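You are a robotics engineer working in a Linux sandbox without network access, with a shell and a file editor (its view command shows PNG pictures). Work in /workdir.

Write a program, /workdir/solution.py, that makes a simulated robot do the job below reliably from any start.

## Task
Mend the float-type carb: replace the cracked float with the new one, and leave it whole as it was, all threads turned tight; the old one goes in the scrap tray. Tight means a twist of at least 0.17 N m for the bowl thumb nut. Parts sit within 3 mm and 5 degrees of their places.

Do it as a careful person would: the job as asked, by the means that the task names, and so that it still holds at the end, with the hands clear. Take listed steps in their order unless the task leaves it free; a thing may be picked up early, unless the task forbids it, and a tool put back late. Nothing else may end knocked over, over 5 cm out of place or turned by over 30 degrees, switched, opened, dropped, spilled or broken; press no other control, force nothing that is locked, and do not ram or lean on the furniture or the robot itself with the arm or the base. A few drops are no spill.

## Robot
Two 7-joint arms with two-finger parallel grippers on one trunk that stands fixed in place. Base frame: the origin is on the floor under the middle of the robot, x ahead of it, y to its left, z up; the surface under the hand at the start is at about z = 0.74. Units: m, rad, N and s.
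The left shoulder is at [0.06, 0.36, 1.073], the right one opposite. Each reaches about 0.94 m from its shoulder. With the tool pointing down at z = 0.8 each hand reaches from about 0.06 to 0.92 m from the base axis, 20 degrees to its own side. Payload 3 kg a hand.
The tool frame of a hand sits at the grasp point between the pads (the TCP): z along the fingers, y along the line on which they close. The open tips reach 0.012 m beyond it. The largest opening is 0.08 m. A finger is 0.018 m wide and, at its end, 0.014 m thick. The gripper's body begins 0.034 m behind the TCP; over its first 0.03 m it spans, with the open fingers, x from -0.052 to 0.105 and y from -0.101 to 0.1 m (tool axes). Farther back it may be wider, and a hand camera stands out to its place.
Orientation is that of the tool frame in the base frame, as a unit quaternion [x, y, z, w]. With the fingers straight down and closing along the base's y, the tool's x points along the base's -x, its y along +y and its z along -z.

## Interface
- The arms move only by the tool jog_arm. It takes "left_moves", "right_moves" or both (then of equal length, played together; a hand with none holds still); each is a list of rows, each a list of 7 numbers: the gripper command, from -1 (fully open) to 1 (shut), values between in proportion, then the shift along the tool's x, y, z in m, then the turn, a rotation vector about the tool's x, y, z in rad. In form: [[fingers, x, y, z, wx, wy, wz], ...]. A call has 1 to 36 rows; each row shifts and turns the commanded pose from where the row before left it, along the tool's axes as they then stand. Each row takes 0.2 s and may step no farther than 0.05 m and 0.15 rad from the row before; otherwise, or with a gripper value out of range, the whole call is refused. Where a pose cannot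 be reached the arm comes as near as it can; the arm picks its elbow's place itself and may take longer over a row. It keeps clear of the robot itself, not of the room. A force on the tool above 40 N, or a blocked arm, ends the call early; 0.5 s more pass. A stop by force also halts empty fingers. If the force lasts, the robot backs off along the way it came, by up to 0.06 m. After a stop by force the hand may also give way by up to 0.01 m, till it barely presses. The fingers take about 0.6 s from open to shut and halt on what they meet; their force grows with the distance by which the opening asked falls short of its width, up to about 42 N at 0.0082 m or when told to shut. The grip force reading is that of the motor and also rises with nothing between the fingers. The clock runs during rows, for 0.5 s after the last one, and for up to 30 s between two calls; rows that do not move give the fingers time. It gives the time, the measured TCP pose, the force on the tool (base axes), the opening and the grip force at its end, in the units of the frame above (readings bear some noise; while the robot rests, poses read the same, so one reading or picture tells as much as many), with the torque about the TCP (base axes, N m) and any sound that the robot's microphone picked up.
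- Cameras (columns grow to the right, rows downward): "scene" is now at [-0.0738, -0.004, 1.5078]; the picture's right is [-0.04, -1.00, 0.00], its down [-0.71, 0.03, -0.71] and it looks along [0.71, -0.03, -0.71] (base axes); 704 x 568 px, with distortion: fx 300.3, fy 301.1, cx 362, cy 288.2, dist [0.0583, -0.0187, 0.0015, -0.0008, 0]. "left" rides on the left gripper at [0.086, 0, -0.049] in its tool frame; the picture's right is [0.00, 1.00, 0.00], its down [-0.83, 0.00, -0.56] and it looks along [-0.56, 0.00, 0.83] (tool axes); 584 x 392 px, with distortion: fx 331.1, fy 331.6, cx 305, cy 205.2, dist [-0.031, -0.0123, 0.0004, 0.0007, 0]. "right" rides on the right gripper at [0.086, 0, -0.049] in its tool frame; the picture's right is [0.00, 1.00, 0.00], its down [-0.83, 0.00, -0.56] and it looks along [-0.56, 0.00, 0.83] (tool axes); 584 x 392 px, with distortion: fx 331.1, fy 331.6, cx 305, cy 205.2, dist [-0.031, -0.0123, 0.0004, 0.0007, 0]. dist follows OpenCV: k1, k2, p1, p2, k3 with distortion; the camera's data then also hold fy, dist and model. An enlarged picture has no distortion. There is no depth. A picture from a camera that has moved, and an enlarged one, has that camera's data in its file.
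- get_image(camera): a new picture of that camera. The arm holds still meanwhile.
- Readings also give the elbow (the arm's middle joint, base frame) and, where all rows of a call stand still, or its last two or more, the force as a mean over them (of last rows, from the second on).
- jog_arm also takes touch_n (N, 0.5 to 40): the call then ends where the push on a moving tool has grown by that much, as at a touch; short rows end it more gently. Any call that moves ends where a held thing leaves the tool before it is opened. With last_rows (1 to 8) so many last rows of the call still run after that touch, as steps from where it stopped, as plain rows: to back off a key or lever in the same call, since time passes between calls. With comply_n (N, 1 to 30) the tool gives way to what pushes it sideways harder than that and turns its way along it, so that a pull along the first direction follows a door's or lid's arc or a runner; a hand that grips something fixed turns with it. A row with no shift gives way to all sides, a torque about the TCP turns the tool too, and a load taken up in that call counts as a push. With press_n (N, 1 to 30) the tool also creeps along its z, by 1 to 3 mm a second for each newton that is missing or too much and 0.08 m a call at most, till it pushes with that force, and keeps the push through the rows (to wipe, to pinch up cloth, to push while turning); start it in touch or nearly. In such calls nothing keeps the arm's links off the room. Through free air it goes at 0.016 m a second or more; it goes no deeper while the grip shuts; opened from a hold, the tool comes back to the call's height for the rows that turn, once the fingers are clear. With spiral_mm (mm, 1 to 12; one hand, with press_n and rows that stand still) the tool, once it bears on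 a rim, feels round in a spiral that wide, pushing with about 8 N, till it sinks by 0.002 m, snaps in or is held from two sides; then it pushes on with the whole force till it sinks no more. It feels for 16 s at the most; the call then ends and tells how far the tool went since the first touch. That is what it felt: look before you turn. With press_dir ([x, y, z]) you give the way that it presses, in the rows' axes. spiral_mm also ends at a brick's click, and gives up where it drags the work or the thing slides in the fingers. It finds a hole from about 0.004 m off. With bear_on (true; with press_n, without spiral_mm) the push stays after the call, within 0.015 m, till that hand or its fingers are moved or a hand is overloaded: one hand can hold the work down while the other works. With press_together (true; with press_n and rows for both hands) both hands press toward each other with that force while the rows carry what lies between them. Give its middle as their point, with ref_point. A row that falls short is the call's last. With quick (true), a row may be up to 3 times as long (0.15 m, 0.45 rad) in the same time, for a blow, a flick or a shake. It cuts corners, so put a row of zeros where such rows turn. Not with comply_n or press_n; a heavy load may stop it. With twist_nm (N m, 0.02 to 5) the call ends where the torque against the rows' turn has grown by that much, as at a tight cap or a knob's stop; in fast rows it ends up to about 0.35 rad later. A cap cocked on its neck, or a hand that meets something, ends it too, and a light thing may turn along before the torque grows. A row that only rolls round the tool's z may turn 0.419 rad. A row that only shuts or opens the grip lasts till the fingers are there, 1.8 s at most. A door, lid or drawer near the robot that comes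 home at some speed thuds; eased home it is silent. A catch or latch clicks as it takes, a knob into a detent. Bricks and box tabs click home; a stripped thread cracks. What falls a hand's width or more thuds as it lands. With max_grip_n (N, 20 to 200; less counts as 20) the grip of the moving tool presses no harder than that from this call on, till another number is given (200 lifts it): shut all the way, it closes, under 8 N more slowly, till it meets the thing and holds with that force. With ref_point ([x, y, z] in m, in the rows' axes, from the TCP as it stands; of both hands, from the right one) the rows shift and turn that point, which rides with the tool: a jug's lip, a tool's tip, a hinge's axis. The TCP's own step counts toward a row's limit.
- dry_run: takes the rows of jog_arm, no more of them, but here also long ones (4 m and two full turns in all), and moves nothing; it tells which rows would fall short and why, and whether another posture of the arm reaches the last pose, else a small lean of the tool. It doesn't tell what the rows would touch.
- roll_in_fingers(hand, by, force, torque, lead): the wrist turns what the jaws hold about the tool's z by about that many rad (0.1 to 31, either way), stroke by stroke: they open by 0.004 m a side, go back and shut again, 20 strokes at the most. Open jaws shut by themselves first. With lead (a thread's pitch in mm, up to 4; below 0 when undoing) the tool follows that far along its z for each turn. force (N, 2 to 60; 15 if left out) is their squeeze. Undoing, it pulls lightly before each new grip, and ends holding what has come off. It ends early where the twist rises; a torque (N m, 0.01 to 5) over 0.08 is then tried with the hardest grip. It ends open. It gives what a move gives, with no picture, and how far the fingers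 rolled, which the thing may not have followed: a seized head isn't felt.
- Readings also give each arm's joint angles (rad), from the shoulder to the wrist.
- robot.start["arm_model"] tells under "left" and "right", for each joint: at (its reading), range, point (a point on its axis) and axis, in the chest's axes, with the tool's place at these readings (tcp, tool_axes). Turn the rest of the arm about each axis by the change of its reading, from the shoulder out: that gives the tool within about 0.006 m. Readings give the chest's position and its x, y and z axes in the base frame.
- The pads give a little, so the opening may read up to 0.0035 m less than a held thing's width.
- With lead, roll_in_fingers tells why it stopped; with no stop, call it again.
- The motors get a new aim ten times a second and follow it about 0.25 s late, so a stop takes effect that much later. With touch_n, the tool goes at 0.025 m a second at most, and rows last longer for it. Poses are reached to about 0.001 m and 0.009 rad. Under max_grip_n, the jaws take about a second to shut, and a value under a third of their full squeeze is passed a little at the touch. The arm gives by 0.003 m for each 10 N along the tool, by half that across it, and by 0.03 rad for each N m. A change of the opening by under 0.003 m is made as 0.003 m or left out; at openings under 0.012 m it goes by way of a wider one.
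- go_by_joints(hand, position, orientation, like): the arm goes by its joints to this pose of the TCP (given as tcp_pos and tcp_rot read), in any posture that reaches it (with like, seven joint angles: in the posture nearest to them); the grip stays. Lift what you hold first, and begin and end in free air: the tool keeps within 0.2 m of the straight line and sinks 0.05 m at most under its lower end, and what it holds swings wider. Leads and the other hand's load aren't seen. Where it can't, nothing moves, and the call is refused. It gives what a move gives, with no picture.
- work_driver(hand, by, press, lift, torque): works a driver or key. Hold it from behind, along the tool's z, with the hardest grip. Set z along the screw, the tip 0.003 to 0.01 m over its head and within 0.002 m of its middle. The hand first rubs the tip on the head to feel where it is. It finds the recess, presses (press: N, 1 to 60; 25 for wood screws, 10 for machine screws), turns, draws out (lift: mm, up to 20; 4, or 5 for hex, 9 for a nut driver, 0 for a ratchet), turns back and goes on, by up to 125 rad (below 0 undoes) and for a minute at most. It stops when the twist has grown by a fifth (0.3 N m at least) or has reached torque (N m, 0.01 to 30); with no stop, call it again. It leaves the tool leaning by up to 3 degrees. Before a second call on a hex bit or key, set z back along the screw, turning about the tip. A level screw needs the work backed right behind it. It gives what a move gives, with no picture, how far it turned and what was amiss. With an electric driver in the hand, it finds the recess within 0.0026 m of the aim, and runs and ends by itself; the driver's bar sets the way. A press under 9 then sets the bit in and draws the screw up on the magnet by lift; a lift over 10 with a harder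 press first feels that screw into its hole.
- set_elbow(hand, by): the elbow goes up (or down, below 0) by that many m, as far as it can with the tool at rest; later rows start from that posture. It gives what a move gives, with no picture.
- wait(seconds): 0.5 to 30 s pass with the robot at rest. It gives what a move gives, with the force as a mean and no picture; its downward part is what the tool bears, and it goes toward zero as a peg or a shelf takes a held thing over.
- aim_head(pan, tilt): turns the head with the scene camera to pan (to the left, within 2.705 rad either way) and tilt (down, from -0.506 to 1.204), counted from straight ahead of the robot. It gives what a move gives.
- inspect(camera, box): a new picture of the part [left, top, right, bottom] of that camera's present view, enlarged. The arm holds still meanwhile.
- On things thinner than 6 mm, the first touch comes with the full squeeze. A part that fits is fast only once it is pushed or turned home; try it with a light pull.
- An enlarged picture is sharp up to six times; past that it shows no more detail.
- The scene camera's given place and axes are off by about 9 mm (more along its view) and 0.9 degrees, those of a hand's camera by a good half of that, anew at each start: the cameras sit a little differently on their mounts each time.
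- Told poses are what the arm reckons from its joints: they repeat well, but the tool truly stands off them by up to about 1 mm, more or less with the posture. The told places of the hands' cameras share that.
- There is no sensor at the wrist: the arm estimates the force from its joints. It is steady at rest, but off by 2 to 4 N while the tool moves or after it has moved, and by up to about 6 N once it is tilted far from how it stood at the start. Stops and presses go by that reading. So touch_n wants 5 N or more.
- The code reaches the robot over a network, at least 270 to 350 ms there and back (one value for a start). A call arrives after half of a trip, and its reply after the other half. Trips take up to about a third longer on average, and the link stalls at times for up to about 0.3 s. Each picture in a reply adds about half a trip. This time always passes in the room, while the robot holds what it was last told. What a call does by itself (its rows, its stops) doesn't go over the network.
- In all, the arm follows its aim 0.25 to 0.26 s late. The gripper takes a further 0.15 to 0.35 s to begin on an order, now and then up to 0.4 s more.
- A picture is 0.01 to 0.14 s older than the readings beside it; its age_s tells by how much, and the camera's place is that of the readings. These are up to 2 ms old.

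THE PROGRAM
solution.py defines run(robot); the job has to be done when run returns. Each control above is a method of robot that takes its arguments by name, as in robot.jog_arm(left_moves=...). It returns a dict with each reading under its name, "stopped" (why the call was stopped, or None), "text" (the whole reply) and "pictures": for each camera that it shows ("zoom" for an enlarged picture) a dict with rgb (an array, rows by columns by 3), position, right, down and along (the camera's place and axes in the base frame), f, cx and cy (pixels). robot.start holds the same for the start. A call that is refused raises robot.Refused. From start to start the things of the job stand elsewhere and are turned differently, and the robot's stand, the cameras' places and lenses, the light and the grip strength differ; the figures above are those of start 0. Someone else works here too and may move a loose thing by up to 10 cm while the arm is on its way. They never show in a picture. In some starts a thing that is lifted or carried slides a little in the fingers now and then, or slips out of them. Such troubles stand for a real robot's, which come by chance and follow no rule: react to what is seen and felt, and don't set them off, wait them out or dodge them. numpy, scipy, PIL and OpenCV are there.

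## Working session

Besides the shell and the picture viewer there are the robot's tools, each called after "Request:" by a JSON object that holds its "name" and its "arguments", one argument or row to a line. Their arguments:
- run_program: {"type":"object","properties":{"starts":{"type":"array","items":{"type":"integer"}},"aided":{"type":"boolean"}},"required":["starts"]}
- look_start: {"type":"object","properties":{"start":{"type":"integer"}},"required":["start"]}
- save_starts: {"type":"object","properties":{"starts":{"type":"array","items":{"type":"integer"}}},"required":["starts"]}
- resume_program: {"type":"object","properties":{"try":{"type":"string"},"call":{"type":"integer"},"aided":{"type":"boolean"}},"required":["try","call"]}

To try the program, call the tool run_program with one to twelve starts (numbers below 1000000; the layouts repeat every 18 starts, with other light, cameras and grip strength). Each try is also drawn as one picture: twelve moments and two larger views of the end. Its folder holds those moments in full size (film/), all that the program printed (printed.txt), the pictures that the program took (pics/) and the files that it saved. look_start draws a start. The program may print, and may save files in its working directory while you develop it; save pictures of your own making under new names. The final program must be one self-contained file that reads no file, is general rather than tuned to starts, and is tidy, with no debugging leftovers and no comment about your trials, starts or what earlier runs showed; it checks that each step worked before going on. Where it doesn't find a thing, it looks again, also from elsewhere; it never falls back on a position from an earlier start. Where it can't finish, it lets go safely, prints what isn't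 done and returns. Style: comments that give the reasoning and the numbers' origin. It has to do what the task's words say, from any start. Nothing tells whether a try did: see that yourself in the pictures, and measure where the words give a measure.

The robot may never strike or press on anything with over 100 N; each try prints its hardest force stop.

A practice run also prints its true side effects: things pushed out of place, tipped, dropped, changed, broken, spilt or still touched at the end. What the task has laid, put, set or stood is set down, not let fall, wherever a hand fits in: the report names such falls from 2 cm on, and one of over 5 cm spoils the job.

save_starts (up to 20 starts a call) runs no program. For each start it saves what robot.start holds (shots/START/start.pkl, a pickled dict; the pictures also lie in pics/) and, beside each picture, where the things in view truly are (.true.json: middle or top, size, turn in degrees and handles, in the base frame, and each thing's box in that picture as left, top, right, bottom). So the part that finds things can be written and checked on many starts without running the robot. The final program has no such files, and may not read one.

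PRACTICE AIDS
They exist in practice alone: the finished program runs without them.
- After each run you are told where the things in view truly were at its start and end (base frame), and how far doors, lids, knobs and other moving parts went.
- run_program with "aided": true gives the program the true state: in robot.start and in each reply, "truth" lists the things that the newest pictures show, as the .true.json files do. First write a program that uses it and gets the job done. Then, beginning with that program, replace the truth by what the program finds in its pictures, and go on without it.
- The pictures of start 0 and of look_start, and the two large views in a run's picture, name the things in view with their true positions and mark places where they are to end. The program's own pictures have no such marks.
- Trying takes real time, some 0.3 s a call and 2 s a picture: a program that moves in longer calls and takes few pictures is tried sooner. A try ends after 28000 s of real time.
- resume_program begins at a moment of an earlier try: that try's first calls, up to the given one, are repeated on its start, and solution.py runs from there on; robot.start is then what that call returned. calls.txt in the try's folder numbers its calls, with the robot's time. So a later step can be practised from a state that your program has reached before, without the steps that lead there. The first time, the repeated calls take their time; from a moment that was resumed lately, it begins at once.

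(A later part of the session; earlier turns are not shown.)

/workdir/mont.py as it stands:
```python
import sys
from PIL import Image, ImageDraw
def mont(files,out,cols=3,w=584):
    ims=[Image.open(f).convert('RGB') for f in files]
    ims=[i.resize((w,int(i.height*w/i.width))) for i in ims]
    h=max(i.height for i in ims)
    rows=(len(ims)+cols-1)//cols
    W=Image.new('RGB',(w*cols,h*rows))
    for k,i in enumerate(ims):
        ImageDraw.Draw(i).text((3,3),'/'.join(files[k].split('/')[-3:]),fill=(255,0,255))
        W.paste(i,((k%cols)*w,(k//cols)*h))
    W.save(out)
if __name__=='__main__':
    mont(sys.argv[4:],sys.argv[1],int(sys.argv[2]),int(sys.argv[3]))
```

View /workdir/pics/a.png

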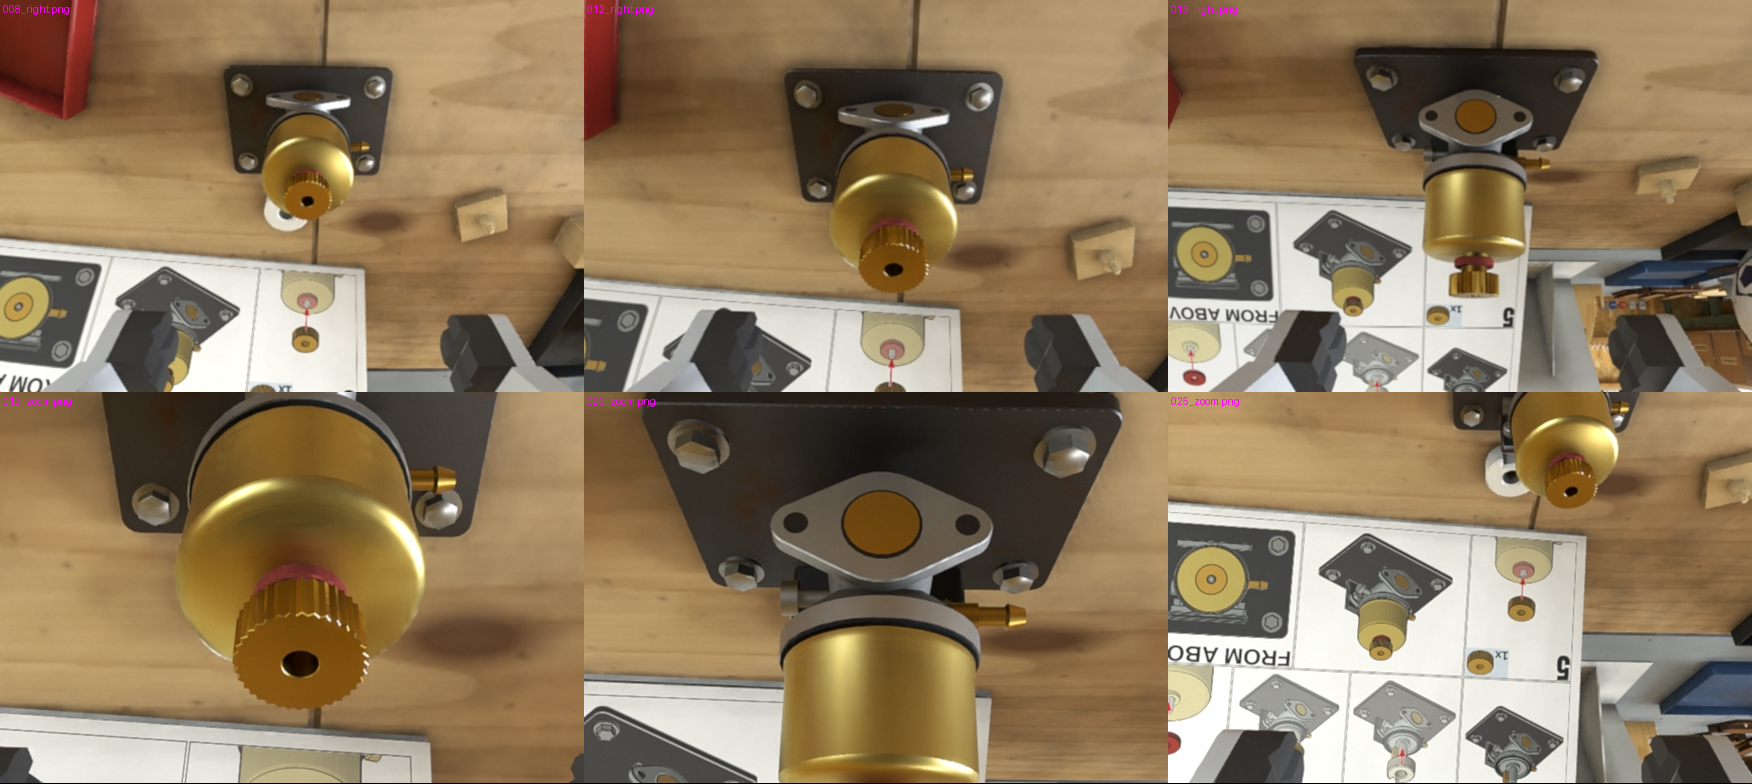

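```bash
mkdir -p /workdir/dev; cd /workdir; cat > dev/xlib.py <<'EOF'
import numpy as np, pickle
from scipy.spatial.transform import Rotation as Rot
np.set_printoptions(precision=4,suppress=True,linewidth=200)
D=Rot.from_quat([0,1,0,0])
def down(yaw): return Rot.from_rotvec([0,0,yaw])*D
class X:
    def __init__(s,robot):
        s.robot=robot; s.r=robot.start; s.g={'left':-1,'right':-1}; s.n=0
        if 'right_tcp_pos' not in s.r: s.r=robot.wait(seconds=0.5)
    def pose(s,h): return np.array(s.r[h+'_tcp_pos']),Rot.from_quat(s.r[h+'_tcp_rot'])
    def show(s,h,tag=''):
        r=s.r; p,R=s.pose(h)
        print(f"[{r['t']:.1f}] {tag} p={p} rv={(R*D.inv()).as_rotvec()} F={r[h+'_wrist_force']} T={r[h+'_torque']} w={r[h+'_gripper_width']} gf={r[h+'_gripper_force']} stop={r['stopped']}")
        for l in r['text'].split('\n'):
            if not l.startswith(('t:','left_','right_','chest','head pan','left joints allow','right joints allow')): print('      |',l)
    def call(s,name,h,tag='',**k):
        s.r=getattr(s.robot,name)(**k); s.show(h,name+' '+tag); return s.r
    def rows(s,h,rows,tag='',**k):
        return s.call('jog_arm',h,tag,**{h+'_moves':[list(map(float,r)) for r in rows]},**k)
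    def move(s,h,p,R=None,g=None,step=0.04,tag='',**k):
        if g is not None: s.g[h]=g
        p0,R0=s.pose(h); p=np.array(p,float)
        if R is None: R=R0
        rv=(R0.inv()*R).as_rotvec()
        n=int(max(np.linalg.norm(p-p0)/step,np.linalg.norm(rv)/0.14))+1
        rows=[[s.g[h]]+list((R0*Rot.from_rotvec(rv*i/n)).inv().apply((p-p0)/n))+list(rv/n) for i in range(n)]
        return s.rows(h,rows,tag+f' ->{p}',**k)
    def grip(s,h,w,**k):
        s.g[h]=1-2*w/0.08
        return s.rows(h,[[s.g[h],0,0,0,0,0,0]]*2,f'grip {w}',**k)
    def truth(s,cam,names=('new float','cracked float','float bowl','fiber washer','bowl thumb nut'),box=None):
        r=s.robot.get_image(camera=cam) if box is None else s.robot.inspect(camera=cam,box=box)
        out={}
        for t in r.get('truth',[]):
            if 'centre' in t:
                out[t['name']]=t
                if t['name'] in names: print('      T',t['name'],t['centre'],t['yaw'],t['tilt'],t['foot_top_z'])
        return out
EOF
cat > dev/e1.py <<'EOF'
def run(robot):
    x=X(robot); h='left'
    C=np.array([0.67,0.05])
    x.move('right',[0.5,-0.4,1.1],D)
    x.move(h,[*C,0.95],D)
    for i in range(2): x.rows(h,[[-1,0,0,0,0,0,0]],'zero')
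    x.call('wait',h,seconds=1)
    for i in range(3): x.rows(h,[[-1,0.0003,0,0,0,0,0]],'0.3mm')
    x.move(h,[*C,0.88],D,g=0)
    x.move(h,[*C,0.853],D,step=0.01)
    x.move(h,[*C,0.853],D,step=0.01)
    x.truth(h)
    x.grip(h,0.0)
    x.truth(h)
    x.call('roll_in_fingers',h,hand=h,by=-3.0,force=40,lead=-1.0)
    x.truth(h)
    x.call('roll_in_fingers',h,hand=h,by=-6.28,force=25,lead=-1.0)
    x.truth(h)
    x.call('roll_in_fingers',h,hand=h,by=-6.28,force=25,lead=-1.0)
    x.truth(h)
    x.call('roll_in_fingers',h,hand=h,by=-6.28,force=25,lead=-1.0)
    x.truth(h)
EOF
cat dev/xlib.py dev/e1.py > solution.py
```

```text
(no output)
```

Request:
{"name": "run_program", "arguments": {
  "starts": [0],
  "aided": true
}}

```text
start 0: the program ran to its end; ended at 139 s after 22 calls; force stops 0; side effects: none; picture: runs/003_start0/film.png
truly, at the start (base frame, m): new float middle [0.747, 0.033, 0.749], turned 102.0 degrees; float bowl middle [0.67, 0.05, 0.817], turned -90.0 degrees; fiber washer middle [0.67, 0.05, 0.838], turned -90.0 degrees; bowl thumb nut middle [0.67, 0.05, 0.847], turned -90.0 degrees; scrap tray top [0.594, -0.153, 0.744], turned -114.0 degrees; scrap tray middle [0.594, -0.153, 0.754], turned -114.0 degrees; push rod middle [0.773, 0.321, 0.801], turned -90.0 degrees; head nut middle [0.59, 0.38, 0.748], turned -90.0 degrees; push rod middle [0.774, 0.371, 0.801], turned -90.0 degrees; rocker arm middle [0.685, 0.345, 0.746], turned -90.0 degrees; head nut middle [0.59, 0.43, 0.748], turned -90.0 degrees; rocker arm middle [0.685, 0.4, 0.746], turned -90.0 degrees; rocker nut middle [0.65, 0.465, 0.749], turned -90.0 degrees; head nut middle [0.59, 0.48, 0.748], turned -90.0 degrees; push rod stand middle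 [0.775, 0.345, 0.758], turned -90.0 degrees; blue valve spring middle [0.71, 0.465, 0.752], turned -90.0 degrees
truly, at the end (base frame, m): new float middle [0.747, 0.033, 0.749], turned 102.0 degrees; float bowl middle [0.67, 0.05, 0.817], turned -90.0 degrees; fiber washer middle [0.67, 0.05, 0.838], turned -90.0 degrees; bowl thumb nut middle [0.67, 0.05, 0.851], turned 76.0 degrees; scrap tray top [0.594, -0.153, 0.744], turned -114.0 degrees; washer peg middle [0.756, 0.215, 0.754], turned -69.0 degrees; scrap tray middle [0.594, -0.153, 0.754], turned -114.0 degrees; carburetor leaflet middle [0.906, -0.105, 0.873], turned -95.0 degrees; push rod middle [0.773, 0.321, 0.801], turned -90.0 degrees; rocker arm middle [0.685, 0.345, 0.746], turned -90.0 degrees; push rod stand middle [0.775, 0.345, 0.758], turned -90.0 degrees; head nut middle [0.59, 0.38, 0.748], turned -90.0 degrees; rocker arm middle [0.685, 0.4, 0.746], turned -90.0 degrees; head nut middle [0.59, 0.43, 0.748], turned -90.0 degrees; rocker nut middle [0.65, 0.465, 0.749], turned -90.0 degrees; blue valve spring middle [0.71, 0.465, 0.752], turned -90.0 degrees
.    -0.002] F=[1.1, -0.5, 1.8] T=[0.02, -0.01, 0.09] w=0.04 gf=0.2 stop=None
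      T new float [0.747, 0.033, 0.749] 102.0 0 [0.74, 0.759]
      T float bowl [0.67, 0.05, 0.817] -90.0 0 [0.798, 0.836]
      T fiber washer [0.67, 0.05, 0.838] -90.0 0 [0.836, 0.84]
      T bowl thumb nut [0.67, 0.05, 0.847] -90.0 0 [0.84, 0.854]
[16.9] jog_arm grip 0.0 p=[0.6704 0.0499 0.8538] rv=[0.    0.    0.008] F=[0.8, -0.6, 1.8] T=[0.0, 0.02, 0.16] w=0.0235 gf=41.9 stop=None
      T new float [0.747, 0.033, 0.749] 102.0 0 [0.74, 0.759]
      T float bowl [0.67, 0.05, 0.817] -90.0 0 [0.798, 0.836]
      T fiber washer [0.67, 0.05, 0.838] -90.0 0 [0.836, 0.84]
      T bowl thumb nut [0.67, 0.05, 0.847] -90.0 0 [0.84, 0.854]
[36.4] roll_in_fingers  p=[0.6704 0.0503 0.8549] rv=[0.0104 0.0021 0.913 ] F=[-0.6, -2.7, -0.3] T=[0.23, -0.03, -0.05] w=0.0375 gf=0.2 stop=None
      | fingers rolled: -3.002
      | strokes: 3
      T new float [0.747, 0.033, 0.749] 102.0 0 [0.74, 0.759]
      T float bowl [0.67, 0.05, 0.817] -90.0 0 [0.798, 0.837]
      T fiber washer [0.67, 0.05, 0.838] -90.0 0 [0.836, 0.84]
      T bowl thumb nut [0.67, 0.05, 0.848] 82.0 0 [0.841, 0.855]
[70.3] roll_in_fingers  p=[0.6701 0.0498 0.8567] rv=[0.0104 0.0104 0.9094] F=[1.2, -1.2, 0.1] T=[0.09, 0.11, 0.06] w=0.0377 gf=0.1 stop=None
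      | fingers rolled: -6.283
      | strokes: 3
      T new float [0.747, 0.033, 0.749] 102.0 0 [0.74, 0.759]
      T float bowl [0.67, 0.05, 0.817] -90.0 0 [0.798, 0.837]
      T fiber washer [0.67, 0.05, 0.838] -90.0 0 [0.836, 0.84]
      T bowl thumb nut [0.67, 0.05, 0.849] 80.0 0 [0.842, 0.856]
[104.7] roll_in_fingers  p=[0.6701 0.05   0.8574] rv=[0.0021 0.0104 0.9094] F=[0.6, -2.4, 1.0] T=[0.22, 0.05, 0.0] w=0.0375 gf=0.0 stop=None
      | fingers rolled: -6.283
      | strokes: 3
      T new float [0.747, 0.033, 0.749] 102.0 0 [0.74, 0.759]
      T float bowl [0.67, 0.05, 0.817] -90.0 0 [0.798, 0.837]
      T fiber washer [0.67, 0.05, 0.838] -90.0 0 [0.836, 0.84]
      T bowl thumb nut [0.67, 0.05, 0.85] 79.0 0 [0.843, 0.857]
[138.8] roll_in_fingers  p=[0.67   0.0498 0.8592] rv=[-0.0041  0.0103  0.9004] F=[0.8, -0.8, 0.2] T=[0.04, 0.11, -0.04] w=0.0375 gf=0.0 stop=None
      | fingers rolled: -6.283
      | strokes: 3
      T new float [0.747, 0.033, 0.749] 102.0 0 [0.74, 0.759]
      T float bowl [0.67, 0.05, 0.817] -90.0 0 [0.798, 0.837]
      T fiber washer [0.67, 0.05, 0.838] -90.0 0 [0.836, 0.84]
      T bowl thumb nut [0.67, 0.05, 0.851] 76.0 0 [0.844, 0.858]
```

```bash
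cd /workdir; cat $(ls -d runs/* | tail -1)/printed.txt
```

```text
[1.5] jog_arm  ->[ 0.5 -0.4  1.1] p=[ 0.4998 -0.4002  1.0994] rv=[ 0.002 -0.004  0.   ] F=[2.0, -0.4, -0.5] T=[0.09, 0.47, 0.27] w=0.08 gf=0.1 stop=None
[3.9] jog_arm  ->[0.67 0.05 0.95] p=[0.6697 0.0495 0.9505] rv=[0.004 0.002 0.   ] F=[0.6, -0.1, 0.7] T=[0.02, 0.18, -0.07] w=0.08 gf=0.0 stop=None
[4.9] jog_arm zero p=[0.6695 0.0499 0.9504] rv=[0. 0. 0.] F=[2.3, -0.9, 0.7] T=[0.09, 0.32, -0.03] w=0.08 gf=0.0 stop=None
[5.9] jog_arm zero p=[0.6695 0.0499 0.9504] rv=[0. 0. 0.] F=[2.2, -0.9, 0.7] T=[0.09, 0.3, -0.04] w=0.08 gf=0.1 stop=None
[7.7] wait  p=[0.6695 0.0499 0.9504] rv=[0. 0. 0.] F=[2.2, -1.1, 0.6] T=[0.11, 0.31, -0.05] w=0.08 gf=0.1 stop=None
[8.7] jog_arm 0.3mm p=[0.6695 0.0499 0.9504] rv=[0. 0. 0.] F=[2.3, -0.9, 0.7] T=[0.1, 0.32, -0.04] w=0.08 gf=0.0 stop=None
[9.7] jog_arm 0.3mm p=[0.6695 0.05   0.9504] rv=[0. 0. 0.] F=[2.4, -0.6, 0.6] T=[0.07, 0.32, -0.05] w=0.08 gf=0.0 stop=None
[10.7] jog_arm 0.3mm p=[0.6684 0.05   0.9504] rv=[0. 0. 0.] F=[1.9, -1.3, -0.4] T=[0.19, 0.21, -0.06] w=0.08 gf=0.1 stop=None
[12.4] jog_arm  ->[0.67 0.05 0.88] p=[0.6701 0.0497 0.8798] rv=[ 0.     0.    -0.002] F=[1.7, -1.6, 0.7] T=[0.11, 0.27, 0.11] w=0.04 gf=0.0 stop=None
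[13.9] jog_arm  ->[0.67  0.05  0.853] p=[0.6703 0.0497 0.8525] rv=[ 0.     0.    -0.002] F=[1.3, -1.7, 1.3] T=[0.18, 0.1, 0.22] w=0.04 gf=0.1 stop=None
[14.9] jog_arm  ->[0.67  0.05  0.853] p=[0.6705 0.0499 0.8541] rv=[ 0.     0.    -0.002] F=[1.1, -0.5, 1.8] T=[0.02, -0.01, 0.09] w=0.04 gf=0.2 stop=None
      T new float [0.747, 0.033, 0.749] 102.0 0 [0.74, 0.759]
      T float bowl [0.67, 0.05, 0.817] -90.0 0 [0.798, 0.836]
      T fiber washer [0.67, 0.05, 0.838] -90.0 0 [0.836, 0.84]
      T bowl thumb nut [0.67, 0.05, 0.847] -90.0 0 [0.84, 0.854]
[16.9] jog_arm grip 0.0 p=[0.6704 0.0499 0.8538] rv=[0.    0.    0.008] F=[0.8, -0.6, 1.8] T=[0.0, 0.02, 0.16] w=0.0235 gf=41.9 stop=None
      T new float [0.747, 0.033, 0.749] 102.0 0 [0.74, 0.759]
      T float bowl [0.67, 0.05, 0.817] -90.0 0 [0.798, 0.836]
      T fiber washer [0.67, 0.05, 0.838] -90.0 0 [0.836, 0.84]
      T bowl thumb nut [0.67, 0.05, 0.847] -90.0 0 [0.84, 0.854]
[36.4] roll_in_fingers  p=[0.6704 0.0503 0.8549] rv=[0.0104 0.0021 0.913 ] F=[-0.6, -2.7, -0.3] T=[0.23, -0.03, -0.05] w=0.0375 gf=0.2 stop=None
      | fingers rolled: -3.002
      | strokes: 3
      T new float [0.747, 0.033, 0.749] 102.0 0 [0.74, 0.759]
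      T float bowl [0.67, 0.05, 0.817] -90.0 0 [0.798, 0.837]
      T fiber washer [0.67, 0.05, 0.838] -90.0 0 [0.836, 0.84]
      T bowl thumb nut [0.67, 0.05, 0.848] 82.0 0 [0.841, 0.855]
[70.3] roll_in_fingers  p=[0.6701 0.0498 0.8567] rv=[0.0104 0.0104 0.9094] F=[1.2, -1.2, 0.1] T=[0.09, 0.11, 0.06] w=0.0377 gf=0.1 stop=None
      | fingers rolled: -6.283
      | strokes: 3
      T new float [0.747, 0.033, 0.749] 102.0 0 [0.74, 0.759]
      T float bowl [0.67, 0.05, 0.817] -90.0 0 [0.798, 0.837]
      T fiber washer [0.67, 0.05, 0.838] -90.0 0 [0.836, 0.84]
      T bowl thumb nut [0.67, 0.05, 0.849] 80.0 0 [0.842, 0.856]
[104.7] roll_in_fingers  p=[0.6701 0.05   0.8574] rv=[0.0021 0.0104 0.9094] F=[0.6, -2.4, 1.0] T=[0.22, 0.05, 0.0] w=0.0375 gf=0.0 stop=None
      | fingers rolled: -6.283
      | strokes: 3
      T new float [0.747, 0.033, 0.749] 102.0 0 [0.74, 0.759]
      T float bowl [0.67, 0.05, 0.817] -90.0 0 [0.798, 0.837]
      T fiber washer [0.67, 0.05, 0.838] -90.0 0 [0.836, 0.84]
      T bowl thumb nut [0.67, 0.05, 0.85] 79.0 0 [0.843, 0.857]
[138.8] roll_in_fingers  p=[0.67   0.0498 0.8592] rv=[-0.0041  0.0103  0.9004] F=[0.8, -0.8, 0.2] T=[0.04, 0.11, -0.04] w=0.0375 gf=0.0 stop=None
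      | fingers rolled: -6.283
      | strokes: 3
      T new float [0.747, 0.033, 0.749] 102.0 0 [0.74, 0.759]
      T float bowl [0.67, 0.05, 0.817] -90.0 0 [0.798, 0.837]
      T fiber washer [0.67, 0.05, 0.838] -90.0 0 [0.836, 0.84]
      T bowl thumb nut [0.67, 0.05, 0.851] 76.0 0 [0.844, 0.858]
```

```bash
cd /workdir; cat runs/003_start0/calls.txt | tail -4; cat > dev/e2.py <<'EOF'
def run(robot):
    x=X(robot); h='left'
    C=np.array([0.67,0.05])
    for i in range(8):
        x.call('roll_in_fingers',h,hand=h,by=-6.28,force=25,lead=-1.0)
        x.truth(h)
        if x.r[h+'_gripper_width']<0.026: break
    x.g[h]=1
    x.move(h,[*C,0.89],step=0.01)
    x.truth(h)
    x.move(h,[*C,0.90],D)
    x.truth(h)
    x.truth(h,box=[205,258,405,392])
    x.move(h,[0.55,0.15,0.90],D)
    x.move(h,[0.55,0.15,0.765],D)
    x.move(h,[0.55,0.15,0.745],D,touch_n=6)
    x.truth(h)
    x.grip(h,0.04)
    x.move(h,[0.55,0.15,0.90],D)
    x.truth(h)
    x.move(h,[*C,0.87],D)
    x.truth(h)
    x.truth(h,box=[205,228,405,362])
    x.move(h,[0.62,0.05,0.9],Rot.from_rotvec([0,-0.8,0])*D)
    x.truth(h)
    x.truth(h,box=[205,128,405,262])
EOF
cat dev/xlib.py dev/e2.py > solution.py
```

```text
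19 104.7 s roll_in_fingers
20 105.0 s get_image
21 138.8 s roll_in_fingers
22 139.1 s get_image
```

Request:
{"name": "resume_program", "arguments": {
  "try": "runs/003_start0",
  "call": 21,
  "aided": true
}}

```text
start 0: the program ran to its end; ended at 259 s after 24 calls; force stops 0; side effects: none; picture: runs/004_start0/film.png
truly, at the start (base frame, m): new float middle [0.747, 0.033, 0.749], turned 102.0 degrees; float bowl middle [0.67, 0.05, 0.817], turned -90.0 degrees; fiber washer middle [0.67, 0.05, 0.838], turned -90.0 degrees; bowl thumb nut middle [0.67, 0.05, 0.847], turned -90.0 degrees; scrap tray top [0.594, -0.153, 0.744], turned -114.0 degrees; scrap tray middle [0.594, -0.153, 0.754], turned -114.0 degrees; push rod middle [0.773, 0.321, 0.801], turned -90.0 degrees; head nut middle [0.59, 0.38, 0.748], turned -90.0 degrees; push rod middle [0.774, 0.371, 0.801], turned -90.0 degrees; rocker arm middle [0.685, 0.345, 0.746], turned -90.0 degrees; head nut middle [0.59, 0.43, 0.748], turned -90.0 degrees; rocker arm middle [0.685, 0.4, 0.746], turned -90.0 degrees; rocker nut middle [0.65, 0.465, 0.749], turned -90.0 degrees; head nut middle [0.59, 0.48, 0.748], turned -90.0 degrees; push rod stand middle [0.775, 0.345, 0.758], turned -90.0 degrees; blue valve spring middle [0.71, 0.465, 0.752], turned -90.0 degrees
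truly, at the end (base frame, m): new float middle [0.747, 0.033, 0.749], turned 102.0 degrees; float bowl middle [0.67, 0.05, 0.817], turned -90.0 degrees; fiber washer middle [0.67, 0.05, 0.838], turned -90.0 degrees; scrap tray top [0.594, -0.153, 0.744], turned -114.0 degrees; scrap tray middle [0.594, -0.153, 0.754], turned -114.0 degrees; washer peg middle [0.756, 0.215, 0.754], turned -69.0 degrees; carburetor leaflet middle [0.906, -0.105, 0.873], turned -95.0 degrees; push rod stand middle [0.775, 0.345, 0.758], turned -90.0 degrees
0.15  0.745] p=[0.5506 0.15   0.7544] rv=[0.002 0.002 0.   ] F=[1.7, -1.8, 1.8] T=[0.2, 0.13, 0.15] w=0.023 gf=41.0 stop=stopped in row 1 (left hand): the force on the tool changed by as much as was asked; the commanded pose now lies on the row's line, as far along as the tool got
      | stopped in row 1 (left hand): the force on the tool changed by as much as was asked; the commanded pose now lies on the row's line, as far along as the tool got
      T new float [0.747, 0.033, 0.749] 102.0 0 [0.74, 0.759]
      T float bowl [0.67, 0.05, 0.817] -90.0 0 [0.798, 0.837]
      T bowl thumb nut [0.55, 0.15, 0.747] 16.0 0 [0.74, 0.754]
[251.6] jog_arm grip 0.04 p=[0.5505 0.15   0.7544] rv=[ 0.002 -0.006  0.   ] F=[1.2, -2.6, 2.5] T=[0.34, 0.07, 0.15] w=0.0398 gf=0.2 stop=None
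[253.2] jog_arm  ->[0.55 0.15 0.9 ] p=[0.5497 0.1507 0.8995] rv=[0.002 0.002 0.   ] F=[0.7, -2.0, 0.6] T=[0.22, 0.06, -0.06] w=0.0398 gf=0.1 stop=None
      T new float [0.747, 0.033, 0.749] 102.0 0 [0.74, 0.759]
      T float bowl [0.67, 0.05, 0.817] -90.0 0 [0.798, 0.837]
      T fiber washer [0.67, 0.05, 0.838] -90.0 0 [0.836, 0.84]
      T bowl thumb nut [0.55, 0.15, 0.747] 16.0 0 [0.74, 0.754]
[255.3] jog_arm  ->[0.67 0.05 0.87] p=[0.6697 0.0498 0.8706] rv=[-0.002  0.004 -0.006] F=[0.3, -1.3, 0.8] T=[0.14, 0.09, -0.05] w=0.0398 gf=0.0 stop=None
      T new float [0.747, 0.033, 0.749] 102.0 0 [0.74, 0.759]
      T float bowl [0.67, 0.05, 0.817] -90.0 0 [0.798, 0.837]
      T fiber washer [0.67, 0.05, 0.838] -90.0 0 [0.836, 0.84]
      T bowl thumb nut [0.55, 0.15, 0.747] 16.0 0 [0.74, 0.754]
      T new float [0.747, 0.033, 0.749] 102.0 0 [0.74, 0.759]
      T float bowl [0.67, 0.05, 0.817] -90.0 0 [0.798, 0.837]
      T fiber washer [0.67, 0.05, 0.838] -90.0 0 [0.836, 0.84]
      T bowl thumb nut [0.55, 0.15, 0.747] 16.0 0 [0.74, 0.754]
[258.2] jog_arm  ->[0.62 0.05 0.9 ] p=[0.6198 0.0494 0.8999] rv=[-0.0062 -0.7993  0.0021] F=[1.1, -4.7, -3.1] T=[0.42, -0.17, 0.16] w=0.0398 gf=0.0 stop=None
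      T new float [0.747, 0.033, 0.749] 102.0 0 [0.74, 0.759]
      T float bowl [0.67, 0.05, 0.817] -90.0 0 [0.798, 0.837]
      T fiber washer [0.67, 0.05, 0.838] -90.0 0 [0.836, 0.84]
      T bowl thumb nut [0.55, 0.15, 0.747] 16.0 0 [0.74, 0.754]
      T new float [0.747, 0.033, 0.749] 102.0 0 [0.74, 0.759]
      T float bowl [0.67, 0.05, 0.817] -90.0 0 [0.798, 0.837]
      T fiber washer [0.67, 0.05, 0.838] -90.0 0 [0.836, 0.84]
      T bowl thumb nut [0.55, 0.15, 0.747] 16.0 0 [0.74, 0.754]
```

```bash
cd /workdir; d=$(ls -d runs/* | tail -1); cat $d/printed.txt | grep -v "T new"; ls $d/pics/*.png
```

```text
[172.4] roll_in_fingers  p=[0.6706 0.0506 0.8592] rv=[-0.0145  0.0041  0.9094] F=[1.0, -2.2, 0.2] T=[0.28, 0.08, 0.09] w=0.0373 gf=0.2 stop=None
      | fingers rolled: -6.283
      | strokes: 3
      T float bowl [0.67, 0.05, 0.817] -90.0 0 [0.798, 0.837]
      T fiber washer [0.67, 0.05, 0.838] -90.0 0 [0.836, 0.84]
      T bowl thumb nut [0.67, 0.05, 0.852] 69.0 0 [0.845, 0.859]
[206.7] roll_in_fingers  p=[0.6697 0.0499 0.8604] rv=[-0.0103 -0.0021  0.9022] F=[1.3, -2.1, 0.3] T=[0.24, 0.15, -0.06] w=0.0361 gf=0.0 stop=None
      | fingers rolled: -6.283
      | strokes: 3
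      T float bowl [0.67, 0.05, 0.817] -90.0 0 [0.798, 0.837]
      T fiber washer [0.67, 0.05, 0.838] -90.0 0 [0.836, 0.84]
      T bowl thumb nut [0.67, 0.05, 0.853] 67.0 0 [0.846, 0.86]
[239.1] roll_in_fingers  p=[0.6698 0.0502 0.8655] rv=[-0.0145 -0.0062  0.8933] F=[1.3, -2.6, 2.4] T=[0.24, 0.2, -0.11] w=0.023 gf=24.6 stop=it has come off its thread and is still held
      | fingers rolled: -6.283
      | strokes: 3
      | stopped: it has come off its thread and is still held
      T float bowl [0.67, 0.05, 0.817] -90.0 0 [0.798, 0.837]
      T fiber washer [0.67, 0.05, 0.838] -90.0 0 [0.836, 0.84]
      T bowl thumb nut [0.67, 0.05, 0.859] 67.0 1 [0.852, 0.866]
[241.0] jog_arm  ->[0.67 0.05 0.89] p=[0.6698 0.0502 0.8909] rv=[-0.0145 -0.0062  0.8933] F=[2.5, -3.3, 0.8] T=[0.35, 0.34, -0.15] w=0.023 gf=41.1 stop=None
      T float bowl [0.67, 0.05, 0.817] -90.0 0 [0.798, 0.837]
      T fiber washer [0.67, 0.05, 0.838] -90.0 0 [0.836, 0.84]
      T bowl thumb nut [0.67, 0.05, 0.883] 67.0 1 [0.876, 0.891]
[243.7] jog_arm  ->[0.67 0.05 0.9 ] p=[0.67   0.0504 0.8995] rv=[-0.004  0.     0.008] F=[1.8, -1.2, 0.6] T=[0.13, 0.17, 0.05] w=0.023 gf=41.4 stop=None
      T float bowl [0.67, 0.05, 0.817] -90.0 0 [0.798, 0.837]
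      T fiber washer [0.67, 0.05, 0.838] -90.0 0 [0.836, 0.84]
      T bowl thumb nut [0.67, 0.05, 0.892] 16.0 1 [0.885, 0.899]
      T float bowl [0.67, 0.05, 0.817] -90.0 0 [0.798, 0.837]
      T fiber washer [0.67, 0.05, 0.838] -90.0 0 [0.836, 0.84]
      T bowl thumb nut [0.67, 0.05, 0.892] 16.0 1 [0.885, 0.899]
[246.3] jog_arm  ->[0.55 0.15 0.9 ] p=[0.55   0.1499 0.9003] rv=[0.002 0.002 0.   ] F=[1.6, -1.4, 0.7] T=[0.23, 0.03, 0.02] w=0.023 gf=41.0 stop=None
[248.0] jog_arm  ->[0.55  0.15  0.765] p=[0.5509 0.1498 0.7658] rv=[0.002 0.002 0.   ] F=[2.0, -1.8, 1.0] T=[0.1, 0.21, -0.07] w=0.023 gf=41.0 stop=None
[249.6] jog_arm  ->[0.55  0.15  0.745] p=[0.5506 0.15   0.7544] rv=[0.002 0.002 0.   ] F=[1.7, -1.8, 1.8] T=[0.2, 0.13, 0.15] w=0.023 gf=41.0 stop=stopped in row 1 (left hand): the force on the tool changed by as much as was asked; the commanded pose now lies on the row's line, as far along as the tool got
      | stopped in row 1 (left hand): the force on the tool changed by as much as was asked; the commanded pose now lies on the row's line, as far along as the tool got
      T float bowl [0.67, 0.05, 0.817] -90.0 0 [0.798, 0.837]
      T bowl thumb nut [0.55, 0.15, 0.747] 16.0 0 [0.74, 0.754]
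[251.6] jog_arm grip 0.04 p=[0.5505 0.15   0.7544] rv=[ 0.002 -0.006  0.   ] F=[1.2, -2.6, 2.5] T=[0.34, 0.07, 0.15] w=0.0398 gf=0.2 stop=None
[253.2] jog_arm  ->[0.55 0.15 0.9 ] p=[0.5497 0.1507 0.8995] rv=[0.002 0.002 0.   ] F=[0.7, -2.0, 0.6] T=[0.22, 0.06, -0.06] w=0.0398 gf=0.1 stop=None
      T float bowl [0.67, 0.05, 0.817] -90.0 0 [0.798, 0.837]
      T fiber washer [0.67, 0.05, 0.838] -90.0 0 [0.836, 0.84]
      T bowl thumb nut [0.55, 0.15, 0.747] 16.0 0 [0.74, 0.754]
[255.3] jog_arm  ->[0.67 0.05 0.87] p=[0.6697 0.0498 0.8706] rv=[-0.002  0.004 -0.006] F=[0.3, -1.3, 0.8] T=[0.14, 0.09, -0.05] w=0.0398 gf=0.0 stop=None
      T float bowl [0.67, 0.05, 0.817] -90.0 0 [0.798, 0.837]
      T fiber washer [0.67, 0.05, 0.838] -90.0 0 [0.836, 0.84]
      T bowl thumb nut [0.55, 0.15, 0.747] 16.0 0 [0.74, 0.754]
      T float bowl [0.67, 0.05, 0.817] -90.0 0 [0.798, 0.837]
      T fiber washer [0.67, 0.05, 0.838] -90.0 0 [0.836, 0.84]
      T bowl thumb nut [0.55, 0.15, 0.747] 16.0 0 [0.74, 0.754]
[258.2] jog_arm  ->[0.62 0.05 0.9 ] p=[0.6198 0.0494 0.8999] rv=[-0.0062 -0.7993  0.0021] F=[1.1, -4.7, -3.1] T=[0.42, -0.17, 0.16] w=0.0398 gf=0.0 stop=None
      T float bowl [0.67, 0.05, 0.817] -90.0 0 [0.798, 0.837]
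      T fiber washer [0.67, 0.05, 0.838] -90.0 0 [0.836, 0.84]
      T bowl thumb nut [0.55, 0.15, 0.747] 16.0 0 [0.74, 0.754]
      T float bowl [0.67, 0.05, 0.817] -90.0 0 [0.798, 0.837]
      T fiber washer [0.67, 0.05, 0.838] -90.0 0 [0.836, 0.84]
      T bowl thumb nut [0.55, 0.15, 0.747] 16.0 0 [0.74, 0.754]
runs/004_start0/pics/031_left.png
runs/004_start0/pics/034_left.png
runs/004_start0/pics/037_left.png
runs/004_start0/pics/039_left.png
runs/004_start0/pics/041_left.png
runs/004_start0/pics/042_zoom.png
runs/004_start0/pics/046_left.png
runs/004_start0/pics/050_left.png
runs/004_start0/pics/052_left.png
runs/004_start0/pics/053_zoom.png
runs/004_start0/pics/055_left.png
runs/004_start0/pics/056_zoom.png
```

```bash
cd /workdir/runs/004_start0/pics; python3 /workdir/mont.py /workdir/pics/a.png 3 584 041_left.png 042_zoom.png 050_left.png 052_left.png 053_zoom.png 056_zoom.png; cat ../calls.txt | tail -26 | tr '\n' ';'
```

```text
20 105.0 s get_image;21 138.8 s roll_in_fingers;22 172.4 s roll_in_fingers;23 172.7 s get_image;24 206.7 s roll_in_fingers;25 207.0 s get_image;26 239.1 s roll_in_fingers;27 239.4 s get_image;28 241.0 s jog_arm;29 241.3 s get_image;30 243.7 s jog_arm;31 244.0 s get_image;32 244.4 s inspect;33 246.3 s jog_arm;34 248.0 s jog_arm;35 249.6 s jog_arm;36 249.9 s get_image;37 251.6 s jog_arm;38 253.2 s jog_arm;39 253.5 s get_image;40 255.3 s jog_arm;41 255.6 s get_image;42 256.1 s inspect;43 258.2 s jog_arm;44 258.5 s get_image;45 259.0 s inspect;
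```

View /workdir/pics/a.png

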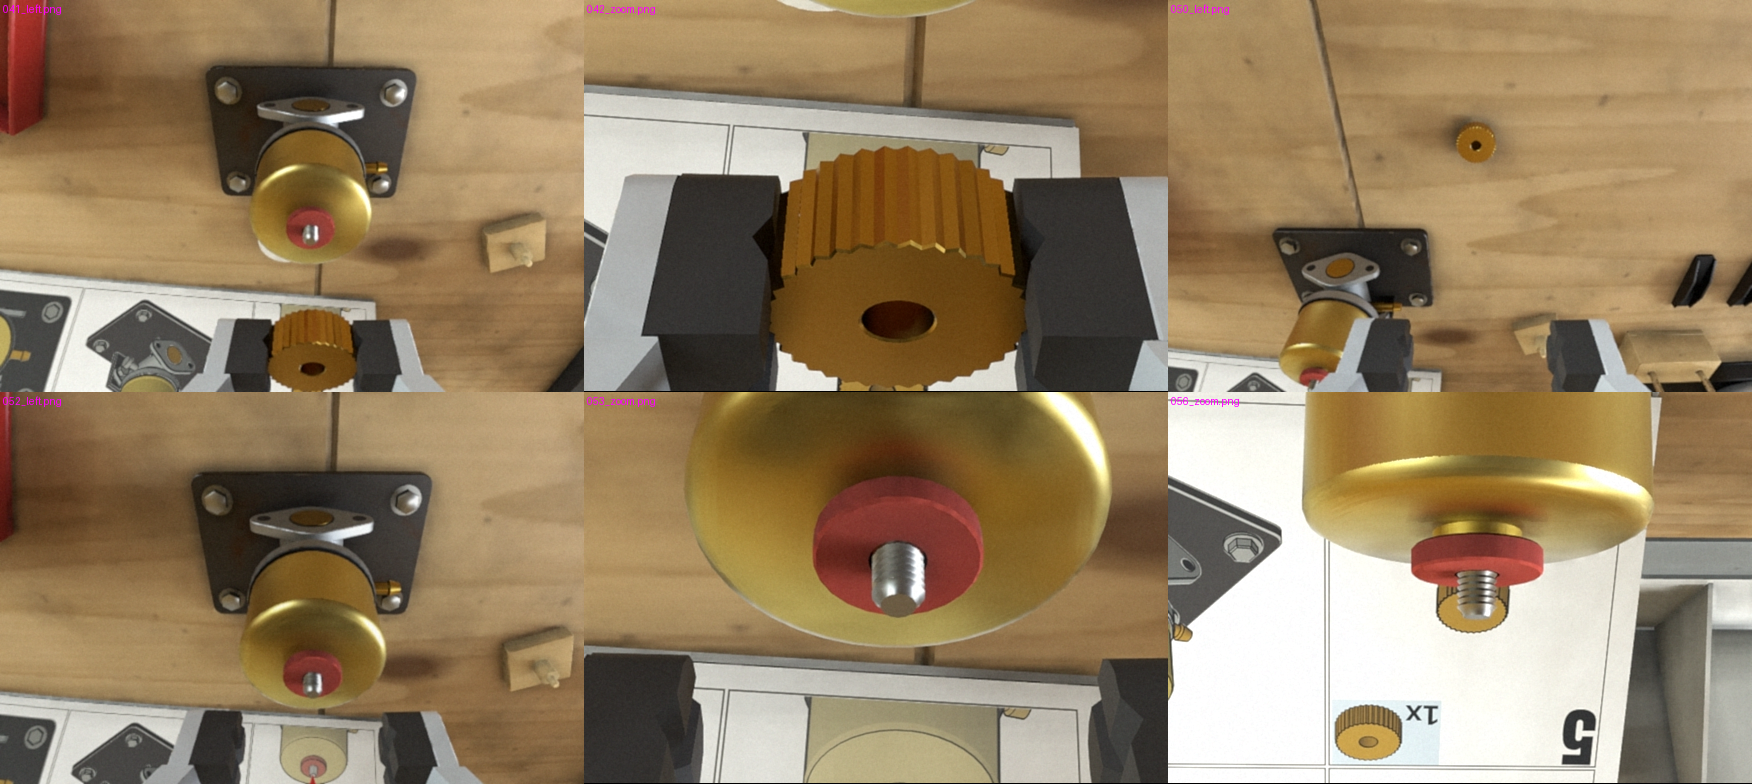

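```bash
cd /workdir; cat > dev/e3.py <<'EOF'
def run(robot):
    x=X(robot); h='left'; x.g[h]=0
    C=np.array([0.67,0.05])
    def to(p,R=D,**k):
        x.move(h,p,R,**k)
    to([*C,0.88])
    to([*C,0.8470],step=0.01)
    x.grip(h,0.0)
    x.truth(h)
    to([*C,0.88],step=0.01)
    x.truth(h)
    x.truth(h,box=[205,258,405,392])
    to([0.55,0.08,0.88])
    to([0.55,0.08,0.765])
    to([0.55,0.08,0.745],touch_n=6)
    x.truth(h)
    x.grip(h,0.04)
    to([0.55,0.08,0.88],g=-1)
    x.truth(h)
    # bowl
    to([*C,0.88])
    x.truth(h,box=[205,200,405,334])
    to([*C,0.828],step=0.01)
    x.grip(h,0.0)
    x.truth(h)
    to([*C,0.89],step=0.01)
    x.truth(h)
    to([0.55,0.0,0.89])
    to([0.55,0.0,0.78])
    to([0.55,0.0,0.76],touch_n=6)
    x.truth(h)
    x.grip(h,0.08)
    to([0.55,0.0,0.88])
    x.truth(h)
    to([*C,0.88])
    x.truth(h)
    x.truth(h,box=[205,150,405,284])
    to([0.70,0.05,0.88],down(0))
    x.truth(h)
    x.truth(h,box=[205,80,405,214])
    to([0.67,0.05,0.88],down(1.5))
    x.truth(h)
    x.truth(h,box=[205,150,405,284])
    to([*C,0.88])
    to([*C,0.823],step=0.01)
    x.grip(h,0.0)
    x.truth(h)
    to([*C,0.87],step=0.01)
    x.truth(h)
    x.truth(h,box=[205,258,405,392])
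    x.truth(h,box=[205,150,405,284])
    to([0.67,0.05,0.88],down(1.5))
    x.truth(h,box=[205,150,405,284])
    to([0.62,0.05,0.9],Rot.from_rotvec([0,-0.8,0])*D)
    x.truth(h,box=[205,80,405,214])
EOF
cat dev/xlib.py dev/e3.py > solution.py
```

```text
(no output)
```

Request:
{"name": "resume_program", "arguments": {
  "try": "runs/004_start0",
  "call": 40,
  "aided": true
}}

```text
start 0: the program ran to its end; ended at 317 s after 49 calls; force stops 0; side effects: cb float old is still touched; picture: runs/005_start0/film.png
truly, at the start (base frame, m): new float middle [0.747, 0.033, 0.749], turned 102.0 degrees; float bowl middle [0.67, 0.05, 0.817], turned -90.0 degrees; fiber washer middle [0.67, 0.05, 0.838], turned -90.0 degrees; bowl thumb nut middle [0.67, 0.05, 0.847], turned -90.0 degrees; scrap tray top [0.594, -0.153, 0.744], turned -114.0 degrees; scrap tray middle [0.594, -0.153, 0.754], turned -114.0 degrees; push rod middle [0.773, 0.321, 0.801], turned -90.0 degrees; head nut middle [0.59, 0.38, 0.748], turned -90.0 degrees; push rod middle [0.774, 0.371, 0.801], turned -90.0 degrees; rocker arm middle [0.685, 0.345, 0.746], turned -90.0 degrees; head nut middle [0.59, 0.43, 0.748], turned -90.0 degrees; rocker arm middle [0.685, 0.4, 0.746], turned -90.0 degrees; rocker nut middle [0.65, 0.465, 0.749], turned -90.0 degrees; head nut middle [0.59, 0.48, 0.748], turned -90.0 degrees; push rod stand middle [0.775, 0.345, 0.758], turned -90.0 degrees; blue valve spring middle [0.71, 0.465, 0.752], turned -90.0 degrees
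truly, at the end (base frame, m): new float middle [0.747, 0.033, 0.749], turned 102.0 degrees; float bowl middle [0.55, -0.001, 0.759], turned -90.0 degrees; cracked float middle [0.629, 0.05, 0.892], turned -89.0 degrees; scrap tray top [0.594, -0.153, 0.744], turned -114.0 degrees; scrap tray middle [0.594, -0.153, 0.754], turned -114.0 degrees; washer peg middle [0.756, 0.215, 0.754], turned -69.0 degrees; carburetor leaflet middle [0.906, -0.105, 0.873], turned -95.0 degrees; push rod stand middle [0.775, 0.345, 0.758], turned -90.0 degrees
float [0.67, 0.05, 0.811] -90.0 0 [0.802, 0.821]
[301.3] jog_arm  ->[0.67 0.05 0.88] p=[0.6705 0.0499 0.8804] rv=[ 0.004 -0.002 -0.008] F=[1.0, -1.0, 1.2] T=[0.22, 0.01, -0.09] w=0.0798 gf=0.0 stop=None
[303.6] jog_arm  ->[0.67  0.05  0.823] p=[0.6692 0.0495 0.823 ] rv=[-0.006  0.     0.002] F=[-0.2, -2.2, 0.6] T=[0.22, -0.02, 0.08] w=0.0798 gf=0.0 stop=None
[305.7] jog_arm grip 0.0 p=[0.669  0.0494 0.8228] rv=[-0.006  0.004  0.002] F=[1.9, -0.9, 0.6] T=[0.11, 0.19, 0.06] w=0.0389 gf=42.3 stop=None
      T new float [0.747, 0.033, 0.749] 102.0 0 [0.74, 0.759]
      T float bowl [0.55, -0.001, 0.759] -90.0 0 [0.74, 0.778]
      T bowl thumb nut [0.55, 0.15, 0.747] 16.0 0 [0.74, 0.754]
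      T cracked float [0.67, 0.049, 0.812] -90.0 0 [0.802, 0.821]
[308.0] jog_arm  ->[0.67 0.05 0.87] p=[0.6701 0.05   0.8694] rv=[0.004 0.006 0.002] F=[0.7, -2.6, 0.4] T=[0.29, 0.14, -0.04] w=0.0389 gf=42.0 stop=None
      T new float [0.747, 0.033, 0.749] 102.0 0 [0.74, 0.759]
      T float bowl [0.55, -0.001, 0.759] -90.0 0 [0.74, 0.778]
      T bowl thumb nut [0.55, 0.15, 0.747] 16.0 0 [0.74, 0.754]
      T cracked float [0.671, 0.05, 0.859] -90.0 0 [0.849, 0.868]
      T new float [0.747, 0.033, 0.749] 102.0 0 [0.74, 0.759]
      T float bowl [0.55, -0.001, 0.759] -90.0 0 [0.74, 0.778]
      T bowl thumb nut [0.55, 0.15, 0.747] 16.0 0 [0.74, 0.754]
      T cracked float [0.671, 0.05, 0.858] -90.0 0 [0.849, 0.868]
      T new float [0.747, 0.033, 0.749] 102.0 0 [0.74, 0.759]
      T float bowl [0.55, -0.001, 0.759] -90.0 0 [0.74, 0.778]
      T bowl thumb nut [0.55, 0.15, 0.747] 16.0 0 [0.74, 0.754]
      T cracked float [0.671, 0.05, 0.858] -90.0 0 [0.849, 0.868]
[312.4] jog_arm  ->[0.67 0.05 0.88] p=[0.6705 0.0505 0.8812] rv=[-0.0044  0.0022  1.493 ] F=[2.2, -2.8, 1.1] T=[0.29, 0.15, -0.03] w=0.0389 gf=42.0 stop=None
      T new float [0.747, 0.033, 0.749] 102.0 0 [0.74, 0.759]
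      T float bowl [0.55, -0.001, 0.759] -90.0 0 [0.74, 0.778]
      T bowl thumb nut [0.55, 0.15, 0.747] 16.0 0 [0.74, 0.754]
      T cracked float [0.67, 0.051, 0.87] -4.0 0 [0.86, 0.88]
[316.1] jog_arm  ->[0.62 0.05 0.9 ] p=[0.6196 0.0497 0.9003] rv=[ 0.0041 -0.8082  0.0082] F=[2.5, -5.7, -2.8] T=[0.38, -0.02, 0.24] w=0.0389 gf=41.9 stop=None
      T new float [0.747, 0.033, 0.749] 102.0 0 [0.74, 0.759]
      T float bowl [0.55, -0.001, 0.759] -90.0 0 [0.74, 0.778]
      T bowl thumb nut [0.55, 0.15, 0.747] 16.0 0 [0.74, 0.754]
      T cracked float [0.629, 0.05, 0.892] -89.0 47 [0.872, 0.913]
```

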